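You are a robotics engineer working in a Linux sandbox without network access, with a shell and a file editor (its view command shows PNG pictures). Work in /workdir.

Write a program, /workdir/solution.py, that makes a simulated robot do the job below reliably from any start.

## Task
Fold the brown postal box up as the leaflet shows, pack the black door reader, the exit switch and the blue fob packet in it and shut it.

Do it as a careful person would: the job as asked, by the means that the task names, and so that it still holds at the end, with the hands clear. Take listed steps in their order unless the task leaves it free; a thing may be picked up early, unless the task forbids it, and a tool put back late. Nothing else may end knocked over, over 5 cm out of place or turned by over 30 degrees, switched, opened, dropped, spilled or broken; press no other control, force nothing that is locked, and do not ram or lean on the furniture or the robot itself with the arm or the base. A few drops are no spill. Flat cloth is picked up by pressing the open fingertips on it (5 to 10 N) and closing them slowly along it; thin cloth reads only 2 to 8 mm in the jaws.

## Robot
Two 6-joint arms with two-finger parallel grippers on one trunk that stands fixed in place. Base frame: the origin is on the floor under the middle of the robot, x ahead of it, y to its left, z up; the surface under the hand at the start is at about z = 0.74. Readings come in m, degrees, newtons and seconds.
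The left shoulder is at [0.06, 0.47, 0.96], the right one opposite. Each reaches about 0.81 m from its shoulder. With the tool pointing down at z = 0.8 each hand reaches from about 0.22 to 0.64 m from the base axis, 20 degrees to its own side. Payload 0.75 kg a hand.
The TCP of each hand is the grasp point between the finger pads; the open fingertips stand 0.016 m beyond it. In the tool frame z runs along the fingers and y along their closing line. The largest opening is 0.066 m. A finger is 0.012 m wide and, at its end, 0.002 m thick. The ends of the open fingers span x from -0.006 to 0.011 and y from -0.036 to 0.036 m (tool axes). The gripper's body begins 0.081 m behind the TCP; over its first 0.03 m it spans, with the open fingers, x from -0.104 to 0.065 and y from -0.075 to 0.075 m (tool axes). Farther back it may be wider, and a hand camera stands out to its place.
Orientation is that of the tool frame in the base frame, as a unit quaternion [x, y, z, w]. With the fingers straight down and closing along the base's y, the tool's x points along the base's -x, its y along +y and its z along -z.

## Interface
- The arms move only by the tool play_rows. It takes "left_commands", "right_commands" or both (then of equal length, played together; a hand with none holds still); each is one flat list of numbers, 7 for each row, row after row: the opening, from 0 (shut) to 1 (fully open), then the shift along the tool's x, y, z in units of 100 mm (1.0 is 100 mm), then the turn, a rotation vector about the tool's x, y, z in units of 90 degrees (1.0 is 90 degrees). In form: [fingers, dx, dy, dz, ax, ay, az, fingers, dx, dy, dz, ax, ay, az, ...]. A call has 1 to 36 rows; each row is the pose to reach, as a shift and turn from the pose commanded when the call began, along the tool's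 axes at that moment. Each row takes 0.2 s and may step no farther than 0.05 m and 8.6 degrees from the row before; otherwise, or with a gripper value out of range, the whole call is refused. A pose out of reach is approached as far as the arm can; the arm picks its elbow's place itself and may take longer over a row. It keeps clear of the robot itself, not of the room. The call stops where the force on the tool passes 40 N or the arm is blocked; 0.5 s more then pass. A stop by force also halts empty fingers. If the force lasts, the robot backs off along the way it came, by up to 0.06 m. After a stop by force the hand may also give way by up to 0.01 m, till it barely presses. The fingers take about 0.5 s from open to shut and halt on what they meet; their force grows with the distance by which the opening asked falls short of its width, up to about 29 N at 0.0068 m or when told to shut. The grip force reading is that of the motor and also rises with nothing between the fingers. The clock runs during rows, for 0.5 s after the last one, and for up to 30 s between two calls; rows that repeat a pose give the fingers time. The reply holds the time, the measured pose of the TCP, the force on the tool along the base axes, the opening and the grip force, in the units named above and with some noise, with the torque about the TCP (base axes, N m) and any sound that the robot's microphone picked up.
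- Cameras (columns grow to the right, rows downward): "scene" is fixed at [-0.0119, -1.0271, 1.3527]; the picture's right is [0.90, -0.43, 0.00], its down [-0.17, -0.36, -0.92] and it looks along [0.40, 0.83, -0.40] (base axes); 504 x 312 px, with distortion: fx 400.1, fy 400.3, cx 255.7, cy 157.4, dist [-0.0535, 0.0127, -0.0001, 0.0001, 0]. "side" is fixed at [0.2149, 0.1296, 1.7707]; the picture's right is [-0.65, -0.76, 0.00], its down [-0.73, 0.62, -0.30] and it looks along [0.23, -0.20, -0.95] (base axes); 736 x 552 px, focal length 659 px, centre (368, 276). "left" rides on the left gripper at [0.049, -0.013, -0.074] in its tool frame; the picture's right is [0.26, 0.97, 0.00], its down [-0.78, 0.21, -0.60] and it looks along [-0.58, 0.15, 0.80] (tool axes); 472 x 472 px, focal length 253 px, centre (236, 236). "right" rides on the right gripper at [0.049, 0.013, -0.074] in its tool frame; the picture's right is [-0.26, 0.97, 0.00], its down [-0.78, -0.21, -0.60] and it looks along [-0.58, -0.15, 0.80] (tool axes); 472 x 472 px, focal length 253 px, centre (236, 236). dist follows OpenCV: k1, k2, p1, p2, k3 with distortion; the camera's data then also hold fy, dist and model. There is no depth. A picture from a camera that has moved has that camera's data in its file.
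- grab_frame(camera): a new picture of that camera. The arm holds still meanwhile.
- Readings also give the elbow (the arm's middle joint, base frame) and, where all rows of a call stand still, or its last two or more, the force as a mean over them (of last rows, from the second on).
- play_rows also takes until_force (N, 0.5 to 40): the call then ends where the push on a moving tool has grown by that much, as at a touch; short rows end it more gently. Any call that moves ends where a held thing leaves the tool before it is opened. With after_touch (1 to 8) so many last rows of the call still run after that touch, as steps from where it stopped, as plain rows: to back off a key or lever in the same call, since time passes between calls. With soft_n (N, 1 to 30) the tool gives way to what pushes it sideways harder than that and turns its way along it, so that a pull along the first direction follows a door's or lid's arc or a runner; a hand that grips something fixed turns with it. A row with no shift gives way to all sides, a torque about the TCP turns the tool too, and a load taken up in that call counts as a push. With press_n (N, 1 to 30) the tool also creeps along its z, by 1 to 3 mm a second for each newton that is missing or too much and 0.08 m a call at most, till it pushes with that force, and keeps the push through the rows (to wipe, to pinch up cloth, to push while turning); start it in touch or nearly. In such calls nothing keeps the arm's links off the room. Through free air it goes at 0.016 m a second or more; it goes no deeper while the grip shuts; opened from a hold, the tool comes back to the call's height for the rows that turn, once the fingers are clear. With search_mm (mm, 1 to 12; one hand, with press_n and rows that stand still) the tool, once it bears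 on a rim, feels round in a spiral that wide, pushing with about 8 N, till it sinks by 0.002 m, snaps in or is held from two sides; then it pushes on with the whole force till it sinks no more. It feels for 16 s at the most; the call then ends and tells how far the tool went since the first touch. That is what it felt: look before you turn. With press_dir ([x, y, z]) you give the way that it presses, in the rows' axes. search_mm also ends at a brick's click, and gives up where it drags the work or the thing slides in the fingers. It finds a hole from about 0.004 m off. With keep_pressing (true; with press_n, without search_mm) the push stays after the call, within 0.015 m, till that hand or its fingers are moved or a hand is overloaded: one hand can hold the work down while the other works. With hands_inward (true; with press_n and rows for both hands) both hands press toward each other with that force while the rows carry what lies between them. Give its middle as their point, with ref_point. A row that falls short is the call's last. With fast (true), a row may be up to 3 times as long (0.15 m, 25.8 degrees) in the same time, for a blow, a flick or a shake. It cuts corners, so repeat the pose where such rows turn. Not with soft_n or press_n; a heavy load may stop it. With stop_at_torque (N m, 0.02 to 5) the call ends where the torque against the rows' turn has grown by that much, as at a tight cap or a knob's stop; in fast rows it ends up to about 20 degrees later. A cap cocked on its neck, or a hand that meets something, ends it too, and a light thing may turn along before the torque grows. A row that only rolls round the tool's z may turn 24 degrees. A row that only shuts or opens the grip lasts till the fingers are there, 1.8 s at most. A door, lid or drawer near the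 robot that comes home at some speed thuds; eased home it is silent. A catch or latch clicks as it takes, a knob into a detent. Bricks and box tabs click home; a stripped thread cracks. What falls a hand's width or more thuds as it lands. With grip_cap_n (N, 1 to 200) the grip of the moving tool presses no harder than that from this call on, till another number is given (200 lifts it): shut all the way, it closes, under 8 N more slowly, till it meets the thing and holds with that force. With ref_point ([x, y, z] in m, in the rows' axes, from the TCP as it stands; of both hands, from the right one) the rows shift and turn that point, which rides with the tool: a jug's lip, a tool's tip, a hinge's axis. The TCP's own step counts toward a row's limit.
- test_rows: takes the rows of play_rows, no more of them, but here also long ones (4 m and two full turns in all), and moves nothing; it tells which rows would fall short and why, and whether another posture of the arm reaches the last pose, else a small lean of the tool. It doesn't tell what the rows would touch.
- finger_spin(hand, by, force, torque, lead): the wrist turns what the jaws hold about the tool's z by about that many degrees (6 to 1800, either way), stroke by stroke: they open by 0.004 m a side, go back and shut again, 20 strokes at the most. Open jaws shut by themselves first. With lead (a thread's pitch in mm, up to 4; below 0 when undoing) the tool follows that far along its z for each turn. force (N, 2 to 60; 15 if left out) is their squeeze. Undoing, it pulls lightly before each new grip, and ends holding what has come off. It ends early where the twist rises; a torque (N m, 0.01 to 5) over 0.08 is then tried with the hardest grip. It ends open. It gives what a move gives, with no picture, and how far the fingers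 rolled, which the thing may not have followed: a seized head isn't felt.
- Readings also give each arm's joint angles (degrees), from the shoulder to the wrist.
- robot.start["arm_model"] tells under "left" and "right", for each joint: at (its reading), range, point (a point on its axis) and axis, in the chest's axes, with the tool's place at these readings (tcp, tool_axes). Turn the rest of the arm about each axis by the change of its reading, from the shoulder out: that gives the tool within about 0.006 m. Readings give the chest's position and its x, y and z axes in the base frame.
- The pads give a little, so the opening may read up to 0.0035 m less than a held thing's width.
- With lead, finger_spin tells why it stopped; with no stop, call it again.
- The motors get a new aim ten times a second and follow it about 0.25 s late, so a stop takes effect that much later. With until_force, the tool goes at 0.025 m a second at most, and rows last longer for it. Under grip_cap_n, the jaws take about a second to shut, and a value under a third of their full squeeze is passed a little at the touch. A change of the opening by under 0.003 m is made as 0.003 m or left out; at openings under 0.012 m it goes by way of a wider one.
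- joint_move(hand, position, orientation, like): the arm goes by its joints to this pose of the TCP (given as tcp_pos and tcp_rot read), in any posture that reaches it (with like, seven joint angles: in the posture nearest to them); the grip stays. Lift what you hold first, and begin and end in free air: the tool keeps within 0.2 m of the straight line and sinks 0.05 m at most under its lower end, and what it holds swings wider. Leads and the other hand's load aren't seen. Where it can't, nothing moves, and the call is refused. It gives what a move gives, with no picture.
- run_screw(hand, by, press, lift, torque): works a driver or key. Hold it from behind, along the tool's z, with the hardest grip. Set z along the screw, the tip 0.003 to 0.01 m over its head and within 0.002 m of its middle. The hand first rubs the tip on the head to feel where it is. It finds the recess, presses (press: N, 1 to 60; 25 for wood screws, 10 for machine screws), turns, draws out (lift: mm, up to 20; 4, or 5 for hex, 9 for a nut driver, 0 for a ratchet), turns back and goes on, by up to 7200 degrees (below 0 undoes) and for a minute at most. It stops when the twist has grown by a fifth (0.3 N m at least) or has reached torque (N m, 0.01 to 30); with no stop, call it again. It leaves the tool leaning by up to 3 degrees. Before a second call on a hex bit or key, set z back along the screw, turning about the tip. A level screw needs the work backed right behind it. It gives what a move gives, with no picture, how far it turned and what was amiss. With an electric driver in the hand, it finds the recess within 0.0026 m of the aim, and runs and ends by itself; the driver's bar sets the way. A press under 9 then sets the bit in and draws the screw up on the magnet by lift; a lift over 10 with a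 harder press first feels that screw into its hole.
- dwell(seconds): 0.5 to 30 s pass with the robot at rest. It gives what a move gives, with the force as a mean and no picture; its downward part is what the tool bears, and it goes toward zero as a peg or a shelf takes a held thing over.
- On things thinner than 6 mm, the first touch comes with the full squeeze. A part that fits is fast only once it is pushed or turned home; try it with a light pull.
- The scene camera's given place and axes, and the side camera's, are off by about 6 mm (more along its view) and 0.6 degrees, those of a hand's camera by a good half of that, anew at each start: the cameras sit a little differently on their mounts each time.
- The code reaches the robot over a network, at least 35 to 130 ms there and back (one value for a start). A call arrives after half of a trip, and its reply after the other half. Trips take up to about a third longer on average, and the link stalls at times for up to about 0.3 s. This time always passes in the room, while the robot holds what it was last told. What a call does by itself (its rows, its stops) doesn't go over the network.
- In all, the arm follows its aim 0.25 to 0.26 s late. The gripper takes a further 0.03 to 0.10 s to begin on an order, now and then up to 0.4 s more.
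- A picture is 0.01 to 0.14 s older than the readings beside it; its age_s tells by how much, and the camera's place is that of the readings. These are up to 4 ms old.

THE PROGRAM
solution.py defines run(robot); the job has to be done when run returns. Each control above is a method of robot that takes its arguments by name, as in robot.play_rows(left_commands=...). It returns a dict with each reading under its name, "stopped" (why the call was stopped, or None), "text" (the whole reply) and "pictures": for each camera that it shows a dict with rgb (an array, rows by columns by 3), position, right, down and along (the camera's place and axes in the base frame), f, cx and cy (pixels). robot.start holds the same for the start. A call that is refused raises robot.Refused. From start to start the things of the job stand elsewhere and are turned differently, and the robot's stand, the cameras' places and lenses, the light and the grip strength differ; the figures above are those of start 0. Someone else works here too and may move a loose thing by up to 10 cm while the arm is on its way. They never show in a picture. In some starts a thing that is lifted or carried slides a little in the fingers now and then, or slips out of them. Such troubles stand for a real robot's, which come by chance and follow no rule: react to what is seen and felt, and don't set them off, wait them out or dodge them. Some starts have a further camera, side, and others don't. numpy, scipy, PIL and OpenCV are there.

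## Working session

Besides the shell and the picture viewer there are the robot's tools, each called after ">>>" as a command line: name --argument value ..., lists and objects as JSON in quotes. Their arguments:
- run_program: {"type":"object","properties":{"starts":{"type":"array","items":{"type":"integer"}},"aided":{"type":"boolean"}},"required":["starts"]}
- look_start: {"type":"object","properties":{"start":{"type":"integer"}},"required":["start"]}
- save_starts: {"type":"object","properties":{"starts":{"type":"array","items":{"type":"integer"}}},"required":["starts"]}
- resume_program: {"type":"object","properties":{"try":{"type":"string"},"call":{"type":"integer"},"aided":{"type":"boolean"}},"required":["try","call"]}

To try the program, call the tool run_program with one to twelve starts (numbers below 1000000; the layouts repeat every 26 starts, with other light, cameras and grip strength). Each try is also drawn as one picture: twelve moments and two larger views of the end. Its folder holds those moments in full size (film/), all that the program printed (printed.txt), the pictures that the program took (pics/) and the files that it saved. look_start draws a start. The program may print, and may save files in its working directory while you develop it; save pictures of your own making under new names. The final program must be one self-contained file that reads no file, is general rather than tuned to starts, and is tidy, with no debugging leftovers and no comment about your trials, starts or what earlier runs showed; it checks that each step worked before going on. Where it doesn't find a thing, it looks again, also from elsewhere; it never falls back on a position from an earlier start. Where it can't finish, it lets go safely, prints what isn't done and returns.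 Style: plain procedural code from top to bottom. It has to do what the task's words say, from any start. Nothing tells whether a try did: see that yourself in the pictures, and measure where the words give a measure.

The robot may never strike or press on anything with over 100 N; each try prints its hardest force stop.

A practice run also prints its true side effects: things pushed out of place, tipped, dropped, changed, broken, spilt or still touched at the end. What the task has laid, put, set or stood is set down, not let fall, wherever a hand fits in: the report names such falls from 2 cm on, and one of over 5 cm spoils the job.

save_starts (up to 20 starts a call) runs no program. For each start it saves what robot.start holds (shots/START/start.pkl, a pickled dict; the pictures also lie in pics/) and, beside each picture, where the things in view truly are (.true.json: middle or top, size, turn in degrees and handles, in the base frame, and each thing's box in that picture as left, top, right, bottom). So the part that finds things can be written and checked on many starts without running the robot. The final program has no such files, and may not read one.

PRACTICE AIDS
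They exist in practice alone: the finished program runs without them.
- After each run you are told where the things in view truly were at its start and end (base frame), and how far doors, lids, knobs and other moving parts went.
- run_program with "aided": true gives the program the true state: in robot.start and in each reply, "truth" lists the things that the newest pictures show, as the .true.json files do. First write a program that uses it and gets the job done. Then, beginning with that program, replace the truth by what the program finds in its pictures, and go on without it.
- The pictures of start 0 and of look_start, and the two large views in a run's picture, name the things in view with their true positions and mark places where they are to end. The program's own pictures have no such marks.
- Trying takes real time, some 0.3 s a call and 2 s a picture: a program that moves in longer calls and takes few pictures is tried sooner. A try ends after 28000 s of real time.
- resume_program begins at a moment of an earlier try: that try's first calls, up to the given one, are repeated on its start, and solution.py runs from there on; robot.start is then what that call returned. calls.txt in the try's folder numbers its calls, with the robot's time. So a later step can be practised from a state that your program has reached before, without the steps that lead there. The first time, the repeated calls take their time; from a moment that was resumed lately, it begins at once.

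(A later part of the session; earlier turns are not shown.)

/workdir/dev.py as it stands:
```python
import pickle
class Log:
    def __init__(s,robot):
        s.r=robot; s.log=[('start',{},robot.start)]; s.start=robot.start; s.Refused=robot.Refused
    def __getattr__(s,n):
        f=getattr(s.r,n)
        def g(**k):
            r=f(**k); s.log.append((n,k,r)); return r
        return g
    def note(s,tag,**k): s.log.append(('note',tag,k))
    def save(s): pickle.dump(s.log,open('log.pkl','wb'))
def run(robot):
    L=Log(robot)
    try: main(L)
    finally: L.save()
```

```bash
cd /workdir; ls; ls runs; cat build.sh; wc -l src/*.py *.py
```

```text
__pycache__
an1.py
an2.py
an3.py
an4.py
an5.py
an6.py
an7.py
base.py
build.sh
cal.py
clear.py
dev.py
e1.py
e10.py
e11.py
e2.py
e3.py
e4.py
e5.py
e6.py
e7.py
e8.py
e9.py
fit0.py
kin0.py
lib.py
mv0.py
pics
runs
shots
solution.py
src
start0
vis.py
003_start4
004_start4
004_start9
005_start9
006_start13
007_start22
008_start22
009_start22
010_start22
011_start22
012_start22
013_start22
014_start22
015_start22
016_start22
017_start22
#!/bin/bash
# build.sh exp.py [run_dir mark]
cd /workdir
cat src/[a-z]_*.py > solution.py
if [ -n "$2" ]; then python3 - "$2" "$3" >> solution.py <<'PY'
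import pickle,sys,base64
L=pickle.load(open(sys.argv[1]+'/log.pkl','rb'))
m=[r for n,k,r in L if n=='note' and k=='mark' and r['name']==sys.argv[2]][-1]
print('STATE =',repr(base64.b64encode(m['state']).decode())); print('N0 =',m['n']); print('resume call',m['n'],file=sys.stderr)
PY
fi
cat src/dev.py $1 >> solution.py
python3 -m py_compile solution.py
   81 src/a_base.py
   48 src/b_arm.py
  123 src/c_move.py
  123 src/d_see.py
   33 src/dev.py
   89 src/e_blank.py
   22 src/f_panels.py
   18 an1.py
   34 an2.py
   13 an3.py
   65 an4.py
   20 an5.py
   33 an6.py
   35 an7.py
   39 base.py
   38 cal.py
   30 clear.py
   15 dev.py
   16 e1.py
   20 e10.py
   16 e11.py
   10 e2.py
   33 e3.py
   18 e4.py
   16 e5.py
   33 e6.py
   36 e7.py
   22 e8.py
   22 e9.py
   69 fit0.py
   29 kin0.py
   28 lib.py
   46 mv0.py
  605 solution.py
   18 vis.py
 1896 total
```

```bash
cd /workdir; cat src/a_base.py src/b_arm.py src/c_move.py
```

```text
from types import SimpleNamespace

import cv2
import numpy as np
from scipy.spatial.transform import Rotation

HANDS = ('left', 'right')
JOINTS = [0, 1, 3, 4, 5, 6]
DOWN = np.diag([-1.0, 1.0, -1.0])
MM = 0.001
TABLE = 0.74
CARD = 3 * MM
JAWS = 0.066

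job = SimpleNamespace()
arms = {}


class Trouble(Exception):
    """A step of the job could not be done."""


# ---------------------------------------------------------------- geometry

def turn(vector):
    return cv2.Rodrigues(np.array(vector, float))[0]


def rotvec(R):
    return Rotation.from_matrix(R).as_rotvec()


def rot(axis, degrees):
    return turn(np.eye(3)['xyz'.index(axis)] * np.radians(degrees))


def frame(p=(0, 0, 0), R=np.eye(3)):
    T = np.eye(4)
    T[:3, :3], T[:3, 3] = R, p
    return T


def inv(T):
    return frame(-T[:3, :3].T @ T[:3, 3], T[:3, :3].T)


def apply(T, points):
    return np.asarray(points, float) @ T[:3, :3].T + T[:3, 3]


def nudge(twist):
    return frame(twist[:3], turn(twist[3:]))


def twist_of(T):
    return np.r_[T[:3, 3], rotvec(T[:3, :3])]


def hinge(point, axis, radians):
    R = turn(np.asarray(axis, float) * radians)
    return frame(point - R @ point, R)


def blend(A, B, share):
    R = A[:3, :3] @ turn(share * rotvec(A[:3, :3].T @ B[:3, :3]))
    return frame(A[:3, 3] + share * (B[:3, 3] - A[:3, 3]), R)


def unit(v):
    v = np.asarray(v, float)
    return v / np.linalg.norm(v, axis=-1, keepdims=True)


def squared_up(R):
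    u, _, v = np.linalg.svd(R)
    return u @ v


def cross(a, b):
    return a[..., [1, 2, 0]] * b[..., [2, 0, 1]] - a[..., [2, 0, 1]] * b[..., [1, 2, 0]]


# ---------------------------------------------------------------- arms

def set_up_arms(start):
    for hand in HANDS:
        model, chest = start['arm_model'][hand], np.array(start['chest position'])
        arms[hand] = SimpleNamespace(
            at=np.radians(model['at'])[JOINTS], limits=np.radians(model['range'])[JOINTS],
            points=np.array(model['point'])[JOINTS] + chest, axes=unit(np.array(model['axis'])[JOINTS]),
            tool=frame(model['tcp'] + chest, squared_up(np.transpose(model['tool_axes']))),
            offsets=np.zeros(6), mount=np.zeros(6), grip=start[hand + '_grip_width'] / JAWS, bias=np.zeros(6))
    take_readings(start)
    for arm in arms.values():
        aim_at_reading(arm)


def forward(arm, q):
    """Tool pose and Jacobian at these joint angles."""
    T, points, axes = np.eye(4), np.empty((6, 3)), np.empty((6, 3))
    for j in range(6):
        points[j], axes[j] = apply(T, arm.points[j]), T[:3, :3] @ arm.axes[j]
        T = T @ hinge(arm.points[j], arm.axes[j], q[j] - arm.at[j])
    T = T @ arm.tool
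    return T, np.vstack([cross(axes, T[:3, 3] - points).T, axes.T])


def solve(arm, T, q):
    """Joint angles near q that give the pose T, and the error that is left."""
    for _ in range(25):
        reached, J = forward(arm, q)
        error = np.r_[T[:3, 3] - reached[:3, 3], rotvec(T[:3, :3] @ reached[:3, :3].T)]
        if np.abs(error).max() < 2e-5:
            break
        step = np.linalg.solve(J.T @ J + 1e-6 * np.eye(6), J.T @ error)
        q = q + step * min(1, 0.4 / np.abs(step).max())
    return q, np.abs(error).max()


def take_readings(reply):
    job.reply = reply
    for hand, arm in arms.items():
        arm.read = frame(reply[hand + '_tcp_pos'], Rotation.from_quat(reply[hand + '_tcp_rot']).as_matrix())
        arm.q = np.radians(reply[hand + '_joint angles'])[JOINTS]
        reached, J = forward(arm, arm.q)
        arm.q[:3] += np.linalg.solve(J[:3, :3], arm.read[:3, 3] - reached[:3, 3])
        arm.pose = forward(arm, arm.q + arm.offsets)[0]
        arm.width = reply[hand + '_grip_width']
        arm.force = np.array(reply[hand + '_wrist_force'])

DEADBAND = np.radians([0.33, 0.6, 0.35, 0.12, 0.12, 0.12])
STIFFNESS = np.array([62.0, 180.0, 220.0, 60.0, 100.0, 15.0])


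def command_for(arm, q, push):
    """The joint command that brings a soft joint with friction to q while the tool pushes with a force."""
    moving = np.abs(q - arm.turned_at) > np.radians(0.08)
    arm.heading = np.where(moving, np.sign(q - arm.turned_at), arm.heading)
    arm.turned_at = np.where(moving, q, arm.turned_at)
    load = forward(arm, q)[1][:3].T @ push / STIFFNESS if np.any(push) else 0
    return q + arm.bias + DEADBAND * arm.heading + load


def way(T=None, grip=None, push=None):
    """A waypoint: true tool pose, opening in m and the force to push with. What is left out stays."""
    return SimpleNamespace(T=T, grip=grip, push=push)


def plan_rows(paths, step):
    rows = {hand: [] for hand in paths}
    for i in range(max(len(path) for path in paths.values())):
        legs, count = {}, 1
        for hand, path in paths.items():
            arm, goal = arms[hand], path[min(i, len(path) - 1)]
            legs[hand] = [(arm.aim, arm.aim if goal.T is None else goal.T),
                          (arm.grip, arm.grip if goal.grip is None else goal.grip / JAWS),
                          (arm.push, arm.push if goal.push is None else np.array(goal.push, float))]
            change = twist_of(inv(arm.aim) @ legs[hand][0][1])
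            count = max(count, np.linalg.norm(change[:3]) / step,
                        np.degrees(np.linalg.norm(change[3:])) / min(6, step * 600),
                        np.linalg.norm(arm.push - legs[hand][2][1]) / 2)
        count = int(np.ceil(count - 1e-6))
        for hand, (poses, grips, pushes) in legs.items():
            arm = arms[hand]
            for share in np.arange(1, count + 1) / count:
                arm.aim = blend(*poses, share)
                arm.grip = grips[0] + share * (grips[1] - grips[0])
                arm.push = pushes[0] + share * (pushes[1] - pushes[0])
                q, error = solve(arm, arm.aim, arm.aim_q + arm.offsets)
                if error > 1e-3:
                    raise Trouble(f'the {hand} hand cannot reach {arm.aim[:3, 3].round(3)}')
                arm.aim_q = q - arm.offsets
                rows[hand].append((forward(arm, command_for(arm, arm.aim_q, arm.push))[0], arm.grip))
    return rows


def send(rows, **options):
    """Plays rows of (commanded pose, opening), split so that they keep within the limits of a call."""
    fine = {hand: [] for hand in rows}
    last = {hand: arms[hand].sent for hand in rows}
    for i in range(len(next(iter(rows.values())))):
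        changes = [twist_of(inv(last[hand]) @ rows[hand][i][0]) for hand in rows]
        count = 1 + int(max(max(np.linalg.norm(c[:3]) / 0.045, np.linalg.norm(c[3:]) / 0.135) for c in changes))
        for hand in rows:
            T, grip = rows[hand][i]
            fine[hand] += [(blend(last[hand], T, (k + 1) / count), grip) for k in range(count)]
            last[hand] = T
    while next(iter(fine.values())):
        count = min(36, len(next(iter(fine.values()))))
        for hand in fine:
            turns = [np.linalg.norm(twist_of(inv(arms[hand].sent) @ T)[3:]) for T, _ in fine[hand][:count]]
            count = next((k for k, angle in enumerate(turns) if angle > 2), count)
        commands = {}
        for hand in fine:
            flat, back = [], inv(arms[hand].sent)
            for T, grip in fine[hand][:count]:
                change = twist_of(back @ T)
                flat += [np.clip(grip, 0, 1), *change[:3] * 10, *change[3:] / (np.pi / 2)]
            commands[hand + '_commands'] = [float(v) for v in flat]
            arms[hand].sent, fine[hand] = T, fine[hand][count:]
        take_readings(job.robot.play_rows(**commands, **options))
        if job.reply['stopped']:
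            for hand in rows:
                aim_at_reading(arms[hand])
            return


def aim_at_reading(arm):
    arm.sent, arm.aim, arm.aim_q, arm.turned_at = arm.read, arm.pose, arm.q.copy(), arm.q.copy()
    arm.heading, arm.push = np.zeros(6), np.zeros(3)


def move(step=0.03, rest=0, options=None, **paths):
    """Moves one hand or both through their waypoints, in step."""
    paths = {hand: path if isinstance(path, list) else [path] for hand, path in paths.items()}
    rows = plan_rows(paths, step)
    send({hand: steps + steps[-1:] * rest for hand, steps in rows.items()}, **(options or {}))


def miss(hand):
    arm = arms[hand]
    return np.r_[arm.aim[:3, 3] - arm.pose[:3, 3], rotvec(arm.aim[:3, :3] @ arm.pose[:3, :3].T)]


def learn(hand, gain=0.7, free=()):
    """Takes the hand's miss into its joint bias, except along the directions left free."""
    arm, error = arms[hand], miss(hand)
    for direction in free:
        error[:3] -= unit(direction) * (error[:3] @ unit(direction))
    J = forward(arm, arm.q + arm.offsets)[1]
    change = np.linalg.solve(J.T @ J + 1e-5 * np.eye(6), J.T @ error)
    arm.bias = np.clip(arm.bias + gain * change, -0.1, 0.1)
    arm.heading = np.where(np.abs(change) > np.radians(0.1), np.sign(change), arm.heading)
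    return np.linalg.norm(error[:3]) + 0.03 * np.linalg.norm(error[3:])


def settle(*hands, within=1.3 * MM, tries=4, free=()):
    """Corrects the command until the hands stand where they are meant to."""
    for _ in range(tries):
        off = []
        for hand in hands:
            arm = arms[hand]
            before = arm.bias, arm.heading
            if learn(hand, free=free) > within:
                off.append(hand)
            else:
                arm.bias, arm.heading = before
        if not off:
            return True
        move(**{hand: way() for hand in off})
    return False
```

```bash
cd /workdir; cat src/d_see.py src/e_blank.py src/f_panels.py src/dev.py
```

```text
# ---------------------------------------------------------------- cameras

def camera_pose(picture):
    return frame(picture['position'], squared_up(np.transpose([picture['right'], picture['down'], picture['along']])))


def shot_of(picture, hand=None):
    """A picture together with what is needed to tell where its camera truly was."""
    shot = SimpleNamespace(rgb=picture['rgb'].astype(np.float32), hand=hand, given=camera_pose(picture),
                           f=picture['f'], centre=np.array([picture['cx'], picture['cy']]),
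                           dist=picture.get('dist', np.zeros(5)))
    if hand:
        arm = arms[hand]
        shot.q, shot.width = arm.q.copy(), arm.width
        shot.on_tool = inv(forward(arm, arm.q)[0]) @ shot.given
    return shot


def look(camera):
    picture = job.robot.grab_frame(camera=camera)['pictures'][camera]
    return shot_of(picture, camera if camera in HANDS else None)


def camera_of(shot):
    if not shot.hand:
        return shot.given
    arm = arms[shot.hand]
    return forward(arm, shot.q + arm.offsets)[0] @ shot.on_tool @ nudge(arm.mount)


def pixels(shot, points):
    """Pixel places of points given in the camera's axes."""
    flat = points[..., :2] / np.maximum(points[..., 2:], 1e-3)
    r2 = np.minimum((flat ** 2).sum(-1, keepdims=True), 2)
    return shot.centre + shot.f * flat * (1 + shot.dist[0] * r2 + shot.dist[1] * r2 ** 2)


def sample(image, places):
    """The image's values at these pixel places; NaN outside it."""
    flat = (places - 0.5).astype(np.float32).reshape(-1, 2)
    grid = np.vstack([flat, np.zeros((-len(flat) % 512 + 512, 2), np.float32)]).reshape(-1, 512, 2)
    values = cv2.remap(image, grid[..., 0], grid[..., 1], cv2.INTER_LINEAR, borderValue=(np.nan,) * 4)
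    return values.reshape(-1, *image.shape[2:])[:len(flat)].reshape(places.shape[:-1] + image.shape[2:])


def edge_normals(shot, points, along, outward):
    """Pixel places of edge points and the edges' outward normals in the picture."""
    at = pixels(shot, points)
    tangent = pixels(shot, points + along * 1e-3) - at
    normal = unit(tangent[:, ::-1] * [1, -1] + 1e-9)
    sign = np.sign(((pixels(shot, points + outward * 1e-3) - at) * normal).sum(1))
    return at, normal * np.where(sign < 0, -1, 1)[:, None]


def find_steps(image, at, normal, reach):
    """Along each normal, the offset at which the image falls most, and by how much."""
    steps = np.arange(-reach - 1.5, reach + 1.6, 0.5)
    values = sample(image, at[:, None] + steps[None, :, None] * normal[:, None])
    fall, steps = np.nan_to_num(values[:, :-4] - values[:, 4:]), steps[2:-2]
    best = 1 + np.argmax((fall * (1 - 0.3 * np.abs(steps) / reach))[:, 1:-1], 1)
    a, b, c = (fall[np.arange(len(best)), best + k] for k in (-1, 0, 1))
    offset = steps[best] + 0.5 * np.clip(0.5 * (a - c) / np.minimum(a - 2 * b + c, -1e-9), -1, 1)
    return offset, np.where((a > 0) & (c > 0), b, 0)


def pixel_rates(shot, points, normal):
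    """How far edge points move along their normals in the picture when they shift in the camera's axes."""
    depth = points[:, 2:]
    return shot.f / depth * np.c_[normal, -(normal * points[:, :2]).sum(1) / depth[:, 0]]


def robust_step(J, offset, prior, pull, scale):
    """Least squares that discounts outliers; gives the step and the weights."""
    step = np.zeros(J.shape[1])
    for share in (4, 2, 1.5, 1, 1, 1):
        weight = 1 / (1 + ((offset - J @ step) / (scale * share)) ** 2) ** 2
        step = np.linalg.solve((J.T * weight) @ J / scale ** 2 + prior, (J.T * weight) @ offset / scale ** 2 + pull)
    return step, weight


def fit_camera(shot, image, camera, edges, reaches, least, spread):
    """Fits the camera's pose to model edges. Gives the pose, its information matrix and the points that fit."""
    first, prior = camera, np.diag(1 / np.square(spread))
    for reach in reaches:
        points, along, outward = edges(camera, reach)
        back = inv(camera)
        points, along, outward = apply(back, points), along @ back[:3, :3].T, outward @ back[:3, :3].T
        at, normal = edge_normals(shot, points, along, outward)
        offset, strength = find_steps(image, at, normal, reach)
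        seen = (strength > least) & (points[:, 2] > 0.03)
        rates = pixel_rates(shot, points[seen], normal[seen])
        J = -np.c_[rates, cross(points[seen], rates)]
        scale = 0.5 + reach / 8
        step, weight = robust_step(J, offset[seen], prior, prior @ twist_of(inv(camera) @ first), scale)
        camera = camera @ nudge(step)
    return camera, (J.T * weight) @ J / scale ** 2, int((weight > 0.3).sum())


def finger_edges(width):
    near, far = np.array([8.1, 0.8, 18.4]) * MM, np.array([-1.9, 0.45, 17.4]) * MM
    lines = [(near, near + np.array([5.3, 10.5, -25]) * MM, [1, 0.3, 0.6], np.linspace(0.1, 1, 10)),
             (near, far, [0, -1, 1], np.linspace(0.25, 0.75, 6)),
             (far, far + np.array([-8.8, 2.3, -25]) * MM, [0, -1, 0], np.linspace(0.1, 1, 10))]
    rows = [((a + (b - a) * share + [0, width / 2, 0]) * mirror, unit(b - a) * mirror, unit(out) * mirror)
            for mirror in np.array([[1, 1, 1], [1, -1, 1]]) for a, b, out, shares in lines for share in shares]
    return [np.array(column) for column in zip(*rows)]


def brightness(shot):
    return cv2.GaussianBlur(shot.rgb.max(2), (0, 0), 0.7)


def sight_fingers(shot):
    """Where the camera sits on the tool, by the open fingertips in its picture."""
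    light = brightness(shot)
    image = -np.minimum(light / np.percentile(light, 80), 0.9)
    edges = finger_edges(shot.width)
    camera, information, count = fit_camera(
        shot, image, shot.on_tool @ nudge(arms[shot.hand].mount), lambda camera, reach: edges,
        (20, 12, 6, 3, 2), 0.12, [0.004] * 3 + [0.007] * 3)
    return twist_of(inv(shot.on_tool) @ camera), information, count


# ---------------------------------------------------------------- the flat blank

OUTLINE = [(0, 183), (33, 183), (35, 186), (65, 186), (67, 183), (86, 183), (88.5, 136), (88.5, 129.5), (92.5, 129.5),
           (92.5, 138.5), (127, 138.5), (138, 118), (138, 78.5), (139.5, 78.5), (139.5, -78.5), (138, -78.5),
           (138, -113), (127, -133.5), (90, -133.5), (90, -136), (98, -139), (110, -150), (120, -165), (127.5, -180),
           (127.5, -260.5), (88, -275), (88, -282.5), (82, -283), (71, -322), (0, -322)]
SLOT = [(69, 72.5), (69, 78), (31.5, 78), (31.5, 72.5), (69, 72.5)]


def points_along(corners, spacing=4.0):
    """Points along the longer sides of a clockwise polygon (mm), with their directions and outward normals."""
    rows = []
    for a, b in zip(np.array(corners[:-1], float), np.array(corners[1:], float)):
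        length, (dx, dy) = np.linalg.norm(b - a), unit(b - a)
        if length > 10:
            for s in np.linspace(4, length - 4, int(length / spacing)):
                rows.append(((a[0] + dx * s) * MM, (a[1] + dy * s) * MM, 0, dx, dy, 0, -dy, dx, 0))
    return np.array(rows).reshape(-1, 3, 3)


def blank_edges(camera, reach):
    rows = points_along(OUTLINE)
    if reach < 8:
        rows = np.vstack([rows, points_along(SLOT)])
    points, along, outward = np.vstack([rows, rows * [-1, 1, 1]]).transpose(1, 0, 2)
    points[:, 2] = np.where(((camera[:3, 3] - points) * outward).sum(1) > 0, 0, CARD)
    return points, along, outward


def brownness(shot):
    """High on card, low on the table's top, NaN on the robot's dark parts."""
    light = brightness(shot)
    level = np.percentile(light, 80)
    image = cv2.GaussianBlur((shot.rgb[..., 0] - shot.rgb[..., 1]) / level, (0, 0), 0.7)
    image[cv2.dilate((light < 0.4 * level).astype(np.uint8), np.ones((5, 5), np.uint8)) > 0] = np.nan
    return image


def sight_blank(shot, reaches):
    camera, information, count = fit_camera(
        shot, brownness(shot), inv(job.box) @ camera_of(shot), blank_edges, reaches, 0.1,
        np.array([0.001] * 3 + [0.004] * 3) * reaches[0])
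    return SimpleNamespace(hand=shot.hand, q=shot.q, on_tool=shot.on_tool, camera=camera,
                           information=information, count=count)


def box_frame(x, y, yaw):
    return frame([x, y, TABLE], turn([0, 0, yaw]))


def place_of(T):
    return np.array([T[0, 3], T[1, 3], np.arctan2(T[1, 0], T[0, 0])])


def root_of(information, noise):
    """Square root of an information matrix after this much more noise."""
    blurred = np.linalg.solve(np.eye(6) + information @ np.diag(np.square(noise)), information)
    values, vectors = np.linalg.eigh((blurred + blurred.T) / 2)
    return (vectors * np.sqrt(np.maximum(values, 0))).T


def calibrate(sights, fingers, rough):
    """Fits the joints' zero errors, the hand cameras' mounts and the blank's place to all sights of it."""
    roots = [root_of(s.information, [0.6 * MM] * 3 + [0.002] * 3) for s in sights]
    finger_roots = [root_of(information, [0.4 * MM] * 3 + [0.005] * 3) for _, _, information in fingers]
    spread = np.tile([0.02, 0.015, 0.015, 0.04, 0.04, 0.05] + [0.003] * 3 + [0.005] * 3, 2)

    def errors(values):
        job.box = box_frame(*values[24:])
        for hand, part in zip(HANDS, values[:24].reshape(2, 12)):
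            arms[hand].offsets, arms[hand].mount = part[:6], part[6:]
        parts = [values[:24] / spread, (values[24:] - rough) / [0.01, 0.01, 0.03]]
        parts += [root @ twist_of(inv(job.box @ s.camera) @ camera_of(s)) for s, root in zip(sights, roots)]
        parts += [root @ (arms[hand].mount - mount) for (hand, mount, _), root in zip(fingers, finger_roots)]
        return np.concatenate(parts)

    values = np.concatenate([np.r_[arms[hand].offsets, arms[hand].mount] for hand in HANDS] + [place_of(job.box)])
    for _ in range(3):
        error = errors(values)
        J = np.transpose([(errors(values + 1e-6 * e) - error) / 1e-6 for e in np.eye(27)])
        weight = np.r_[np.ones(27), 1 / (1 + (error[27:] / max(3, 3 * np.median(np.abs(error[27:])))) ** 2)]
        values = values - np.linalg.solve((J.T * weight) @ J, (J.T * weight) @ error)
    error = errors(values)
    take_readings(job.reply)
    for arm in arms.values():
        arm.aim = forward(arm, arm.aim_q + arm.offsets)[0]
    return np.sqrt(np.mean(error[27:] ** 2))


# ---------------------------------------------------------------- the box's panels

X, Y, Z = np.eye(3)
CREASES = {  # panel: parent, middle of its crease on the flat blank (mm), direction in which it reaches out
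    'near side': ('base', (-91.5, 0), -X), 'far side': ('base', (91.5, 0), X),
    'near front ear': ('near side', (-116.5, 78.5), Y), 'far front ear': ('far side', (116.5, 78.5), Y),
    'near back ear': ('near side', (-116.5, -78.5), -Y), 'far back ear': ('far side', (116.5, -78.5), -Y),
    'front wall': ('base', (0, 81.5), Y), 'wall top': ('front wall', (0, 129), Y),
    'inner wall': ('wall top', (0, 136), Y), 'back wall': ('base', (0, -81.5), -Y),
    'lid': ('back wall', (0, -130), -Y), 'lid flap': ('lid', (0, -283), -Y),
    'near wing': ('lid', (-87, -208), -X), 'far wing': ('lid', (87, -208), X)}


def folded(panel, angles):
    """Takes a panel's points from the flat blank to where these fold angles (degrees) put them."""
    if panel == 'base':
        return np.eye(4)
    parent, middle, out = CREASES[panel]
    crease = np.array([*middle, 1.5]) * MM
    return folded(parent, angles) @ hinge(crease, cross(out, Z), np.radians(angles.get(panel, 0)))


import pickle, time
np.set_printoptions(precision=1,suppress=True,linewidth=170)
class Log:
    def __init__(s,robot):
        s.r=robot; s.log=[('start',{},robot.start)]; s.start=robot.start; s.Refused=robot.Refused; s.n=globals().get('N0',0)
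    def __getattr__(s,n):
        f=getattr(s.r,n)
        def g(**k):
            r=f(**k); s.n+=1; s.log.append((n,k,r)); return r
        return g
    def note(s,tag,**k): s.log.append(('note',tag,k))
    def save(s): pickle.dump(s.log,open('log.pkl','wb'))
def truth(r=None):
    return {t['name'].replace('brown postal box','').strip():t for t in (r or job.reply).get('truth',[])}
OUT=[]
def say(*a):
    s=' '.join(str(x) for x in a); OUT.append(f'[{job.robot.n}] '+s)
def mark(tag):
    st=pickle.dumps(({k:v for k,v in vars(job).items() if k not in('robot','reply','shots')},arms))
    job.robot.note('mark',name=tag,n=job.robot.n,state=st); say('MARK',tag)
def restore(robot):
    import base64
    j,a=pickle.loads(base64.b64decode(STATE)); vars(job).update(j); arms.update(a); job.reply=robot.start; job.shots=[]
def run(robot):
    L=Log(robot); job.robot=L
    try:
        if 'STATE' in globals(): restore(L)
        main(L)
    except Exception:
        import traceback; say(traceback.format_exc()); print('EXC')
    finally:
        L.save(); open('out.txt','w').write('\n'.join(OUT)+'\n')
```

```bash
cd /workdir; cat cal.py clear.py e11.py lib.py
```

```text
def az_of(h,p):
    s=arms[h].points[1]; return np.degrees(np.arctan2(p[1]-s[1],p[0]-s[0]))
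def calib():
    b=truth()['']['centre']; rough=np.array([b[0],b[1],0]); job.box=box_frame(*rough)
    sights=[];fingers=[]
    move(left=way(frame([0.33,0.33,0.98],DOWN),JAWS),right=way(frame([0.33,-0.33,0.98],DOWN),JAWS))
    views={'left':[(-0.07,0.02,0.2,0,-15,0),(-0.07,0.08,0.11,0,0,-50),(0.03,0.13,0.1,0,0,-110),(0.0,0.1,0.06,10,0,20),(-0.05,-0.05,0.08,10,0,40)],
           'right':[(-0.08,-0.24,0.19,0,-15,40),(-0.1,-0.26,0.10,15,0,20),(-0.03,-0.3,0.08,10,0,110),(-0.1,-0.16,0.07,25,0,-20),(-0.06,-0.18,0.06,25,0,70)]}
    for h in HANDS:
        for i,(x,y,z,lean,pitch,yaw) in enumerate(views[h]):
            p=apply(job.box,[x,y,z]); az=az_of(h,p)
            R=rot('z',az)@rot('y',-lean)@rot('z',yaw-az)@rot('y',-pitch)@DOWN
            move(**{h:way(frame(p,R))},rest=1)
            shot=look(h)
            m,info,n=sight_fingers(shot)
            if n>25: fingers.append((h,m,info))
            s=sight_blank(shot,(40,40,25,15,8,4,3) if i==0 else (20,10,5,3,3)); sights.append(s)
            rms=calibrate(sights,fingers,rough)
            if i==4: say(h,n,m[:3]*1000,s.count,round(rms,2),np.degrees(arms[h].offsets),arms[h].mount[:3]*1000,(place_of(job.box)-rough)*1000,'miss',miss(h)[:3]*1000)
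        move(**{h:way(frame([0.33,0.33 if h=='left' else -0.33,0.95],DOWN))})

TIP=np.array([0.003,0,0.0168])
def tip_at(p,R,side=0,w=0):
    """pose with a fingertip at box point p (mm); R in box axes"""
    return job.box@frame(np.array(p)*MM-R@(TIP+[0,side*w/2,0]),R)
def tips(h):
    a=arms[h]; return (apply(inv(job.box)@a.pose,[TIP+[0,s*a.width/2,0] for s in (-1,1)])*1000).round(1).tolist()
def st(tag,h,*names):
    T=truth(); b=T.get('')
    say(tag,tips(h),'w',round(arms[h].width*1000,1),'F',arms[h].force,'g',job.reply[h+'_grasp_force'],{n:T[n]['now'] for n in names if n in T},b and (b['centre'],b['yaw'],b.get('tilt')),job.reply['stopped'] or '',*[l for l in job.reply['text'].split('\n') if 'sound' in l or 'hear' in l])
def lean(h,p,deg,yaw):
    """tool leaning away from its shoulder by deg, yaw = heading of tool -x; in box axes"""
    az=az_of(h,apply(job.box,np.array(p)*MM))
    return job.box[:3,:3].T@rot('z',az)@rot('y',-deg)@rot('z',yaw-az)@DOWN
def pin(h,p,R,force=8):
    x,y=p
    move(**{h:[way(tip_at([x,y,70],R),0),way(tip_at([x,y,10],R))]}); settle(h,within=2*MM)
    move(step=0.005,**{h:[way(tip_at([x,y,3],R)),way(push=[0,0,-force])]})

def hand_spheres(hand,w):
    S=[(3-0.07*d,s*(w*500+1+0.21*d),17-d,5+0.27*d) for s in(-1,1) for d in (4,12,22,35,50,68,84)]
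    S+=[(0,42,-90,30),(0,-42,-90,30),(0,0,-100,36),(0,0,-135,33),(0,0,-170,33),(0,0,-205,36),(-82,0,-105,30),(-45,0,-115,22),(52,-13 if hand=='left' else 13,-80,19)]
    return np.array(S)*MM
def arm_spheres(hand,q,w):
    a=arms[hand]; T=np.eye(4); P=[]
    for j in range(6):
        P.append(apply(T,a.points[j])); T=T@hinge(a.points[j],a.axes[j],q[j]-a.at[j])
    S=hand_spheres(hand,w); S[:,:3]=apply(T@a.tool,S[:,:3])
    return np.vstack([S,[[*(P[2]+(P[4]-P[2])*t),0.033] for t in np.linspace(0,0.9,7)]])
def gap(qs=None):
    A,B=[arm_spheres(h,(qs or {}).get(h,arms[h].q+arms[h].offsets),arms[h].grip*JAWS) for h in HANDS]
    return round(1000*(np.linalg.norm(A[:,None,:3]-B[None,:,:3],axis=2)-A[:,None,3]-B[None,:,3]).min())
NAMES={'right':'near','left':'far'}
def angles():
    out={}
    for n,t in truth().items():
        if 'now' in t: out[n.replace('right','near').replace('left','far').replace('lid wing','wing')]=t['now']
    return out
def s2(tag,h,*names):
    A=angles(); b=truth().get('')
    say(tag,tips(h)[0] if arms[h].width<0.001 else tips(h),'F',arms[h].force,[A.get(n) for n in names],b and (b['centre'],b['yaw'],b.get('tilt')),'gap',gap(),job.reply['stopped'] or '',*[l for l in job.reply['text'].split('\n') if 'sound' in l or 'hear' in l])
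def heading(deg,lean=0,roll=0):
    """tool leaning by lean with its tips toward heading deg; closing line level unless rolled"""
    return rot('z',deg)@rot('y',-lean)@DOWN@rot('z',roll)
def pin2(h,p,R,w=0,force=15):
    x,y=p; back=R[:,2]*-60
    move(**{h:[way(tip_at(np.array([x,y,12])+back,R),w),way(tip_at([x,y,12],R))]}); settle(h,within=2*MM)
    move(step=0.005,**{h:[way(tip_at([x,y,5],R)),way(push=[0,0,-force])]})
def main(robot):
    h='right'; N=('back wall','lid','lid flap')
    pin2('left',(0,-105),heading(-60,35),0,20); s2('pin','left')
    R0=rot('x',10)@heading(0)
    def P(th,y,z,follow=0.8,R=R0,fl=0.15):
        F=folded('lid flap',{'lid':th,'lid flap':min(th,18)*fl*1.5})
        return tip_at(apply(F,np.array([0,y,z])*MM)/MM,rot('x',-th*follow)@R,-1,0.04)
    move(right=[way(P(0,-327,50),0.04),way(P(0,-327,5))]); settle(h)
    move(right=[way(P(0,-326,0)),way(push=[0,0,-2])],step=0.004); s2('down',h,*N)
    move(right=[way(P(0,-322,0)),way(push=[0,5,-2])],step=0.004); s2('in',h,*N)
    for t in (2,6,12,18,24,30,36):
        move(right=way(P(t,-322,0),push=[0,5*np.cos(np.radians(t)),-5*np.sin(np.radians(t))]),step=0.005); s2(f'up {t}',h,*N)
    move(right=[way(P(20,-322,0),push=[0,2,0]),way(P(16,-330,0),push=[0,0,0])],step=0.005); s2('back',h,*N)
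    move(right=[way(P(10,-345,0))],step=0.005); s2('off',h,*N)
    job.reply=robot.dwell(seconds=10); s2('dwell',h,*N)
    mark('lid')
import pickle,sys,glob
exec(''.join(open(f).read() for f in sorted(glob.glob('/workdir/src/[a-z]_*.py'))))
np.set_printoptions(precision=2,suppress=True,linewidth=190)
def logof(n): return pickle.load(open(glob.glob(f'/workdir/runs/{n:03d}*')[0]+'/log.pkl','rb'))
def state(n,name=None):
    m=[r for k,t,r in logof(n) if k=='note' and t=='mark' and name in(None,r['name'])][-1]
    j,a=pickle.loads(m['state']); vars(job).update(j); arms.update(a)
def shots_of(n):
    out=[]
    for k,a,r in logof(n):
        if k=='note': continue
        if 'left_tcp_pos' in r: take_readings(r)
        if k=='grab_frame':
            c=a['camera']; s=shot_of(r['pictures'][c],c if c in HANDS else None); s.truth=r.get('truth'); s.name=c; out.append(s)
    return out
def canvas(shot,k=3): return cv2.resize(shot.rgb[...,::-1].astype(np.uint8),None,fx=k,fy=k,interpolation=cv2.INTER_CUBIC)
def dots(im,at,k=3,col=(0,0,255),r=1):
    for u,v in at*k:
        if abs(u)<1e4 and abs(v)<1e4: cv2.circle(im,(int(u),int(v)),r,col,-1)
def rect(s,cam,x0,x1,y0,y1,z,k,grid=10):
    xs=x0+(np.arange(int((x1-x0)*k))+.5)/k; ys=y1-(np.arange(int((y1-y0)*k))+.5)/k
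    Xg,Yg=np.meshgrid(xs,ys); uv=(pixels(s,apply(inv(cam),np.stack([Xg,Yg,0*Xg+z],-1)*MM))-.5).astype(np.float32)
    im=cv2.remap(s.rgb[...,::-1].astype(np.uint8),uv[...,0],uv[...,1],cv2.INTER_CUBIC)
    for x in range(int(np.ceil(x0/grid))*grid,int(x1),grid):
        for y in range(int(np.ceil(y0/grid))*grid,int(y1),grid): cv2.circle(im,(int((x-x0)*k),int((y1-y)*k)),2,(0,0,255),-1)
        cv2.putText(im,str(x),(int((x-x0)*k)-14,14),0,.4,(255,255,255))
    for y in range(int(np.ceil(y0/grid))*grid,int(y1),grid): cv2.putText(im,str(y),(0,int((y1-y)*k)+4),0,.4,(255,255,255))
    return im
```

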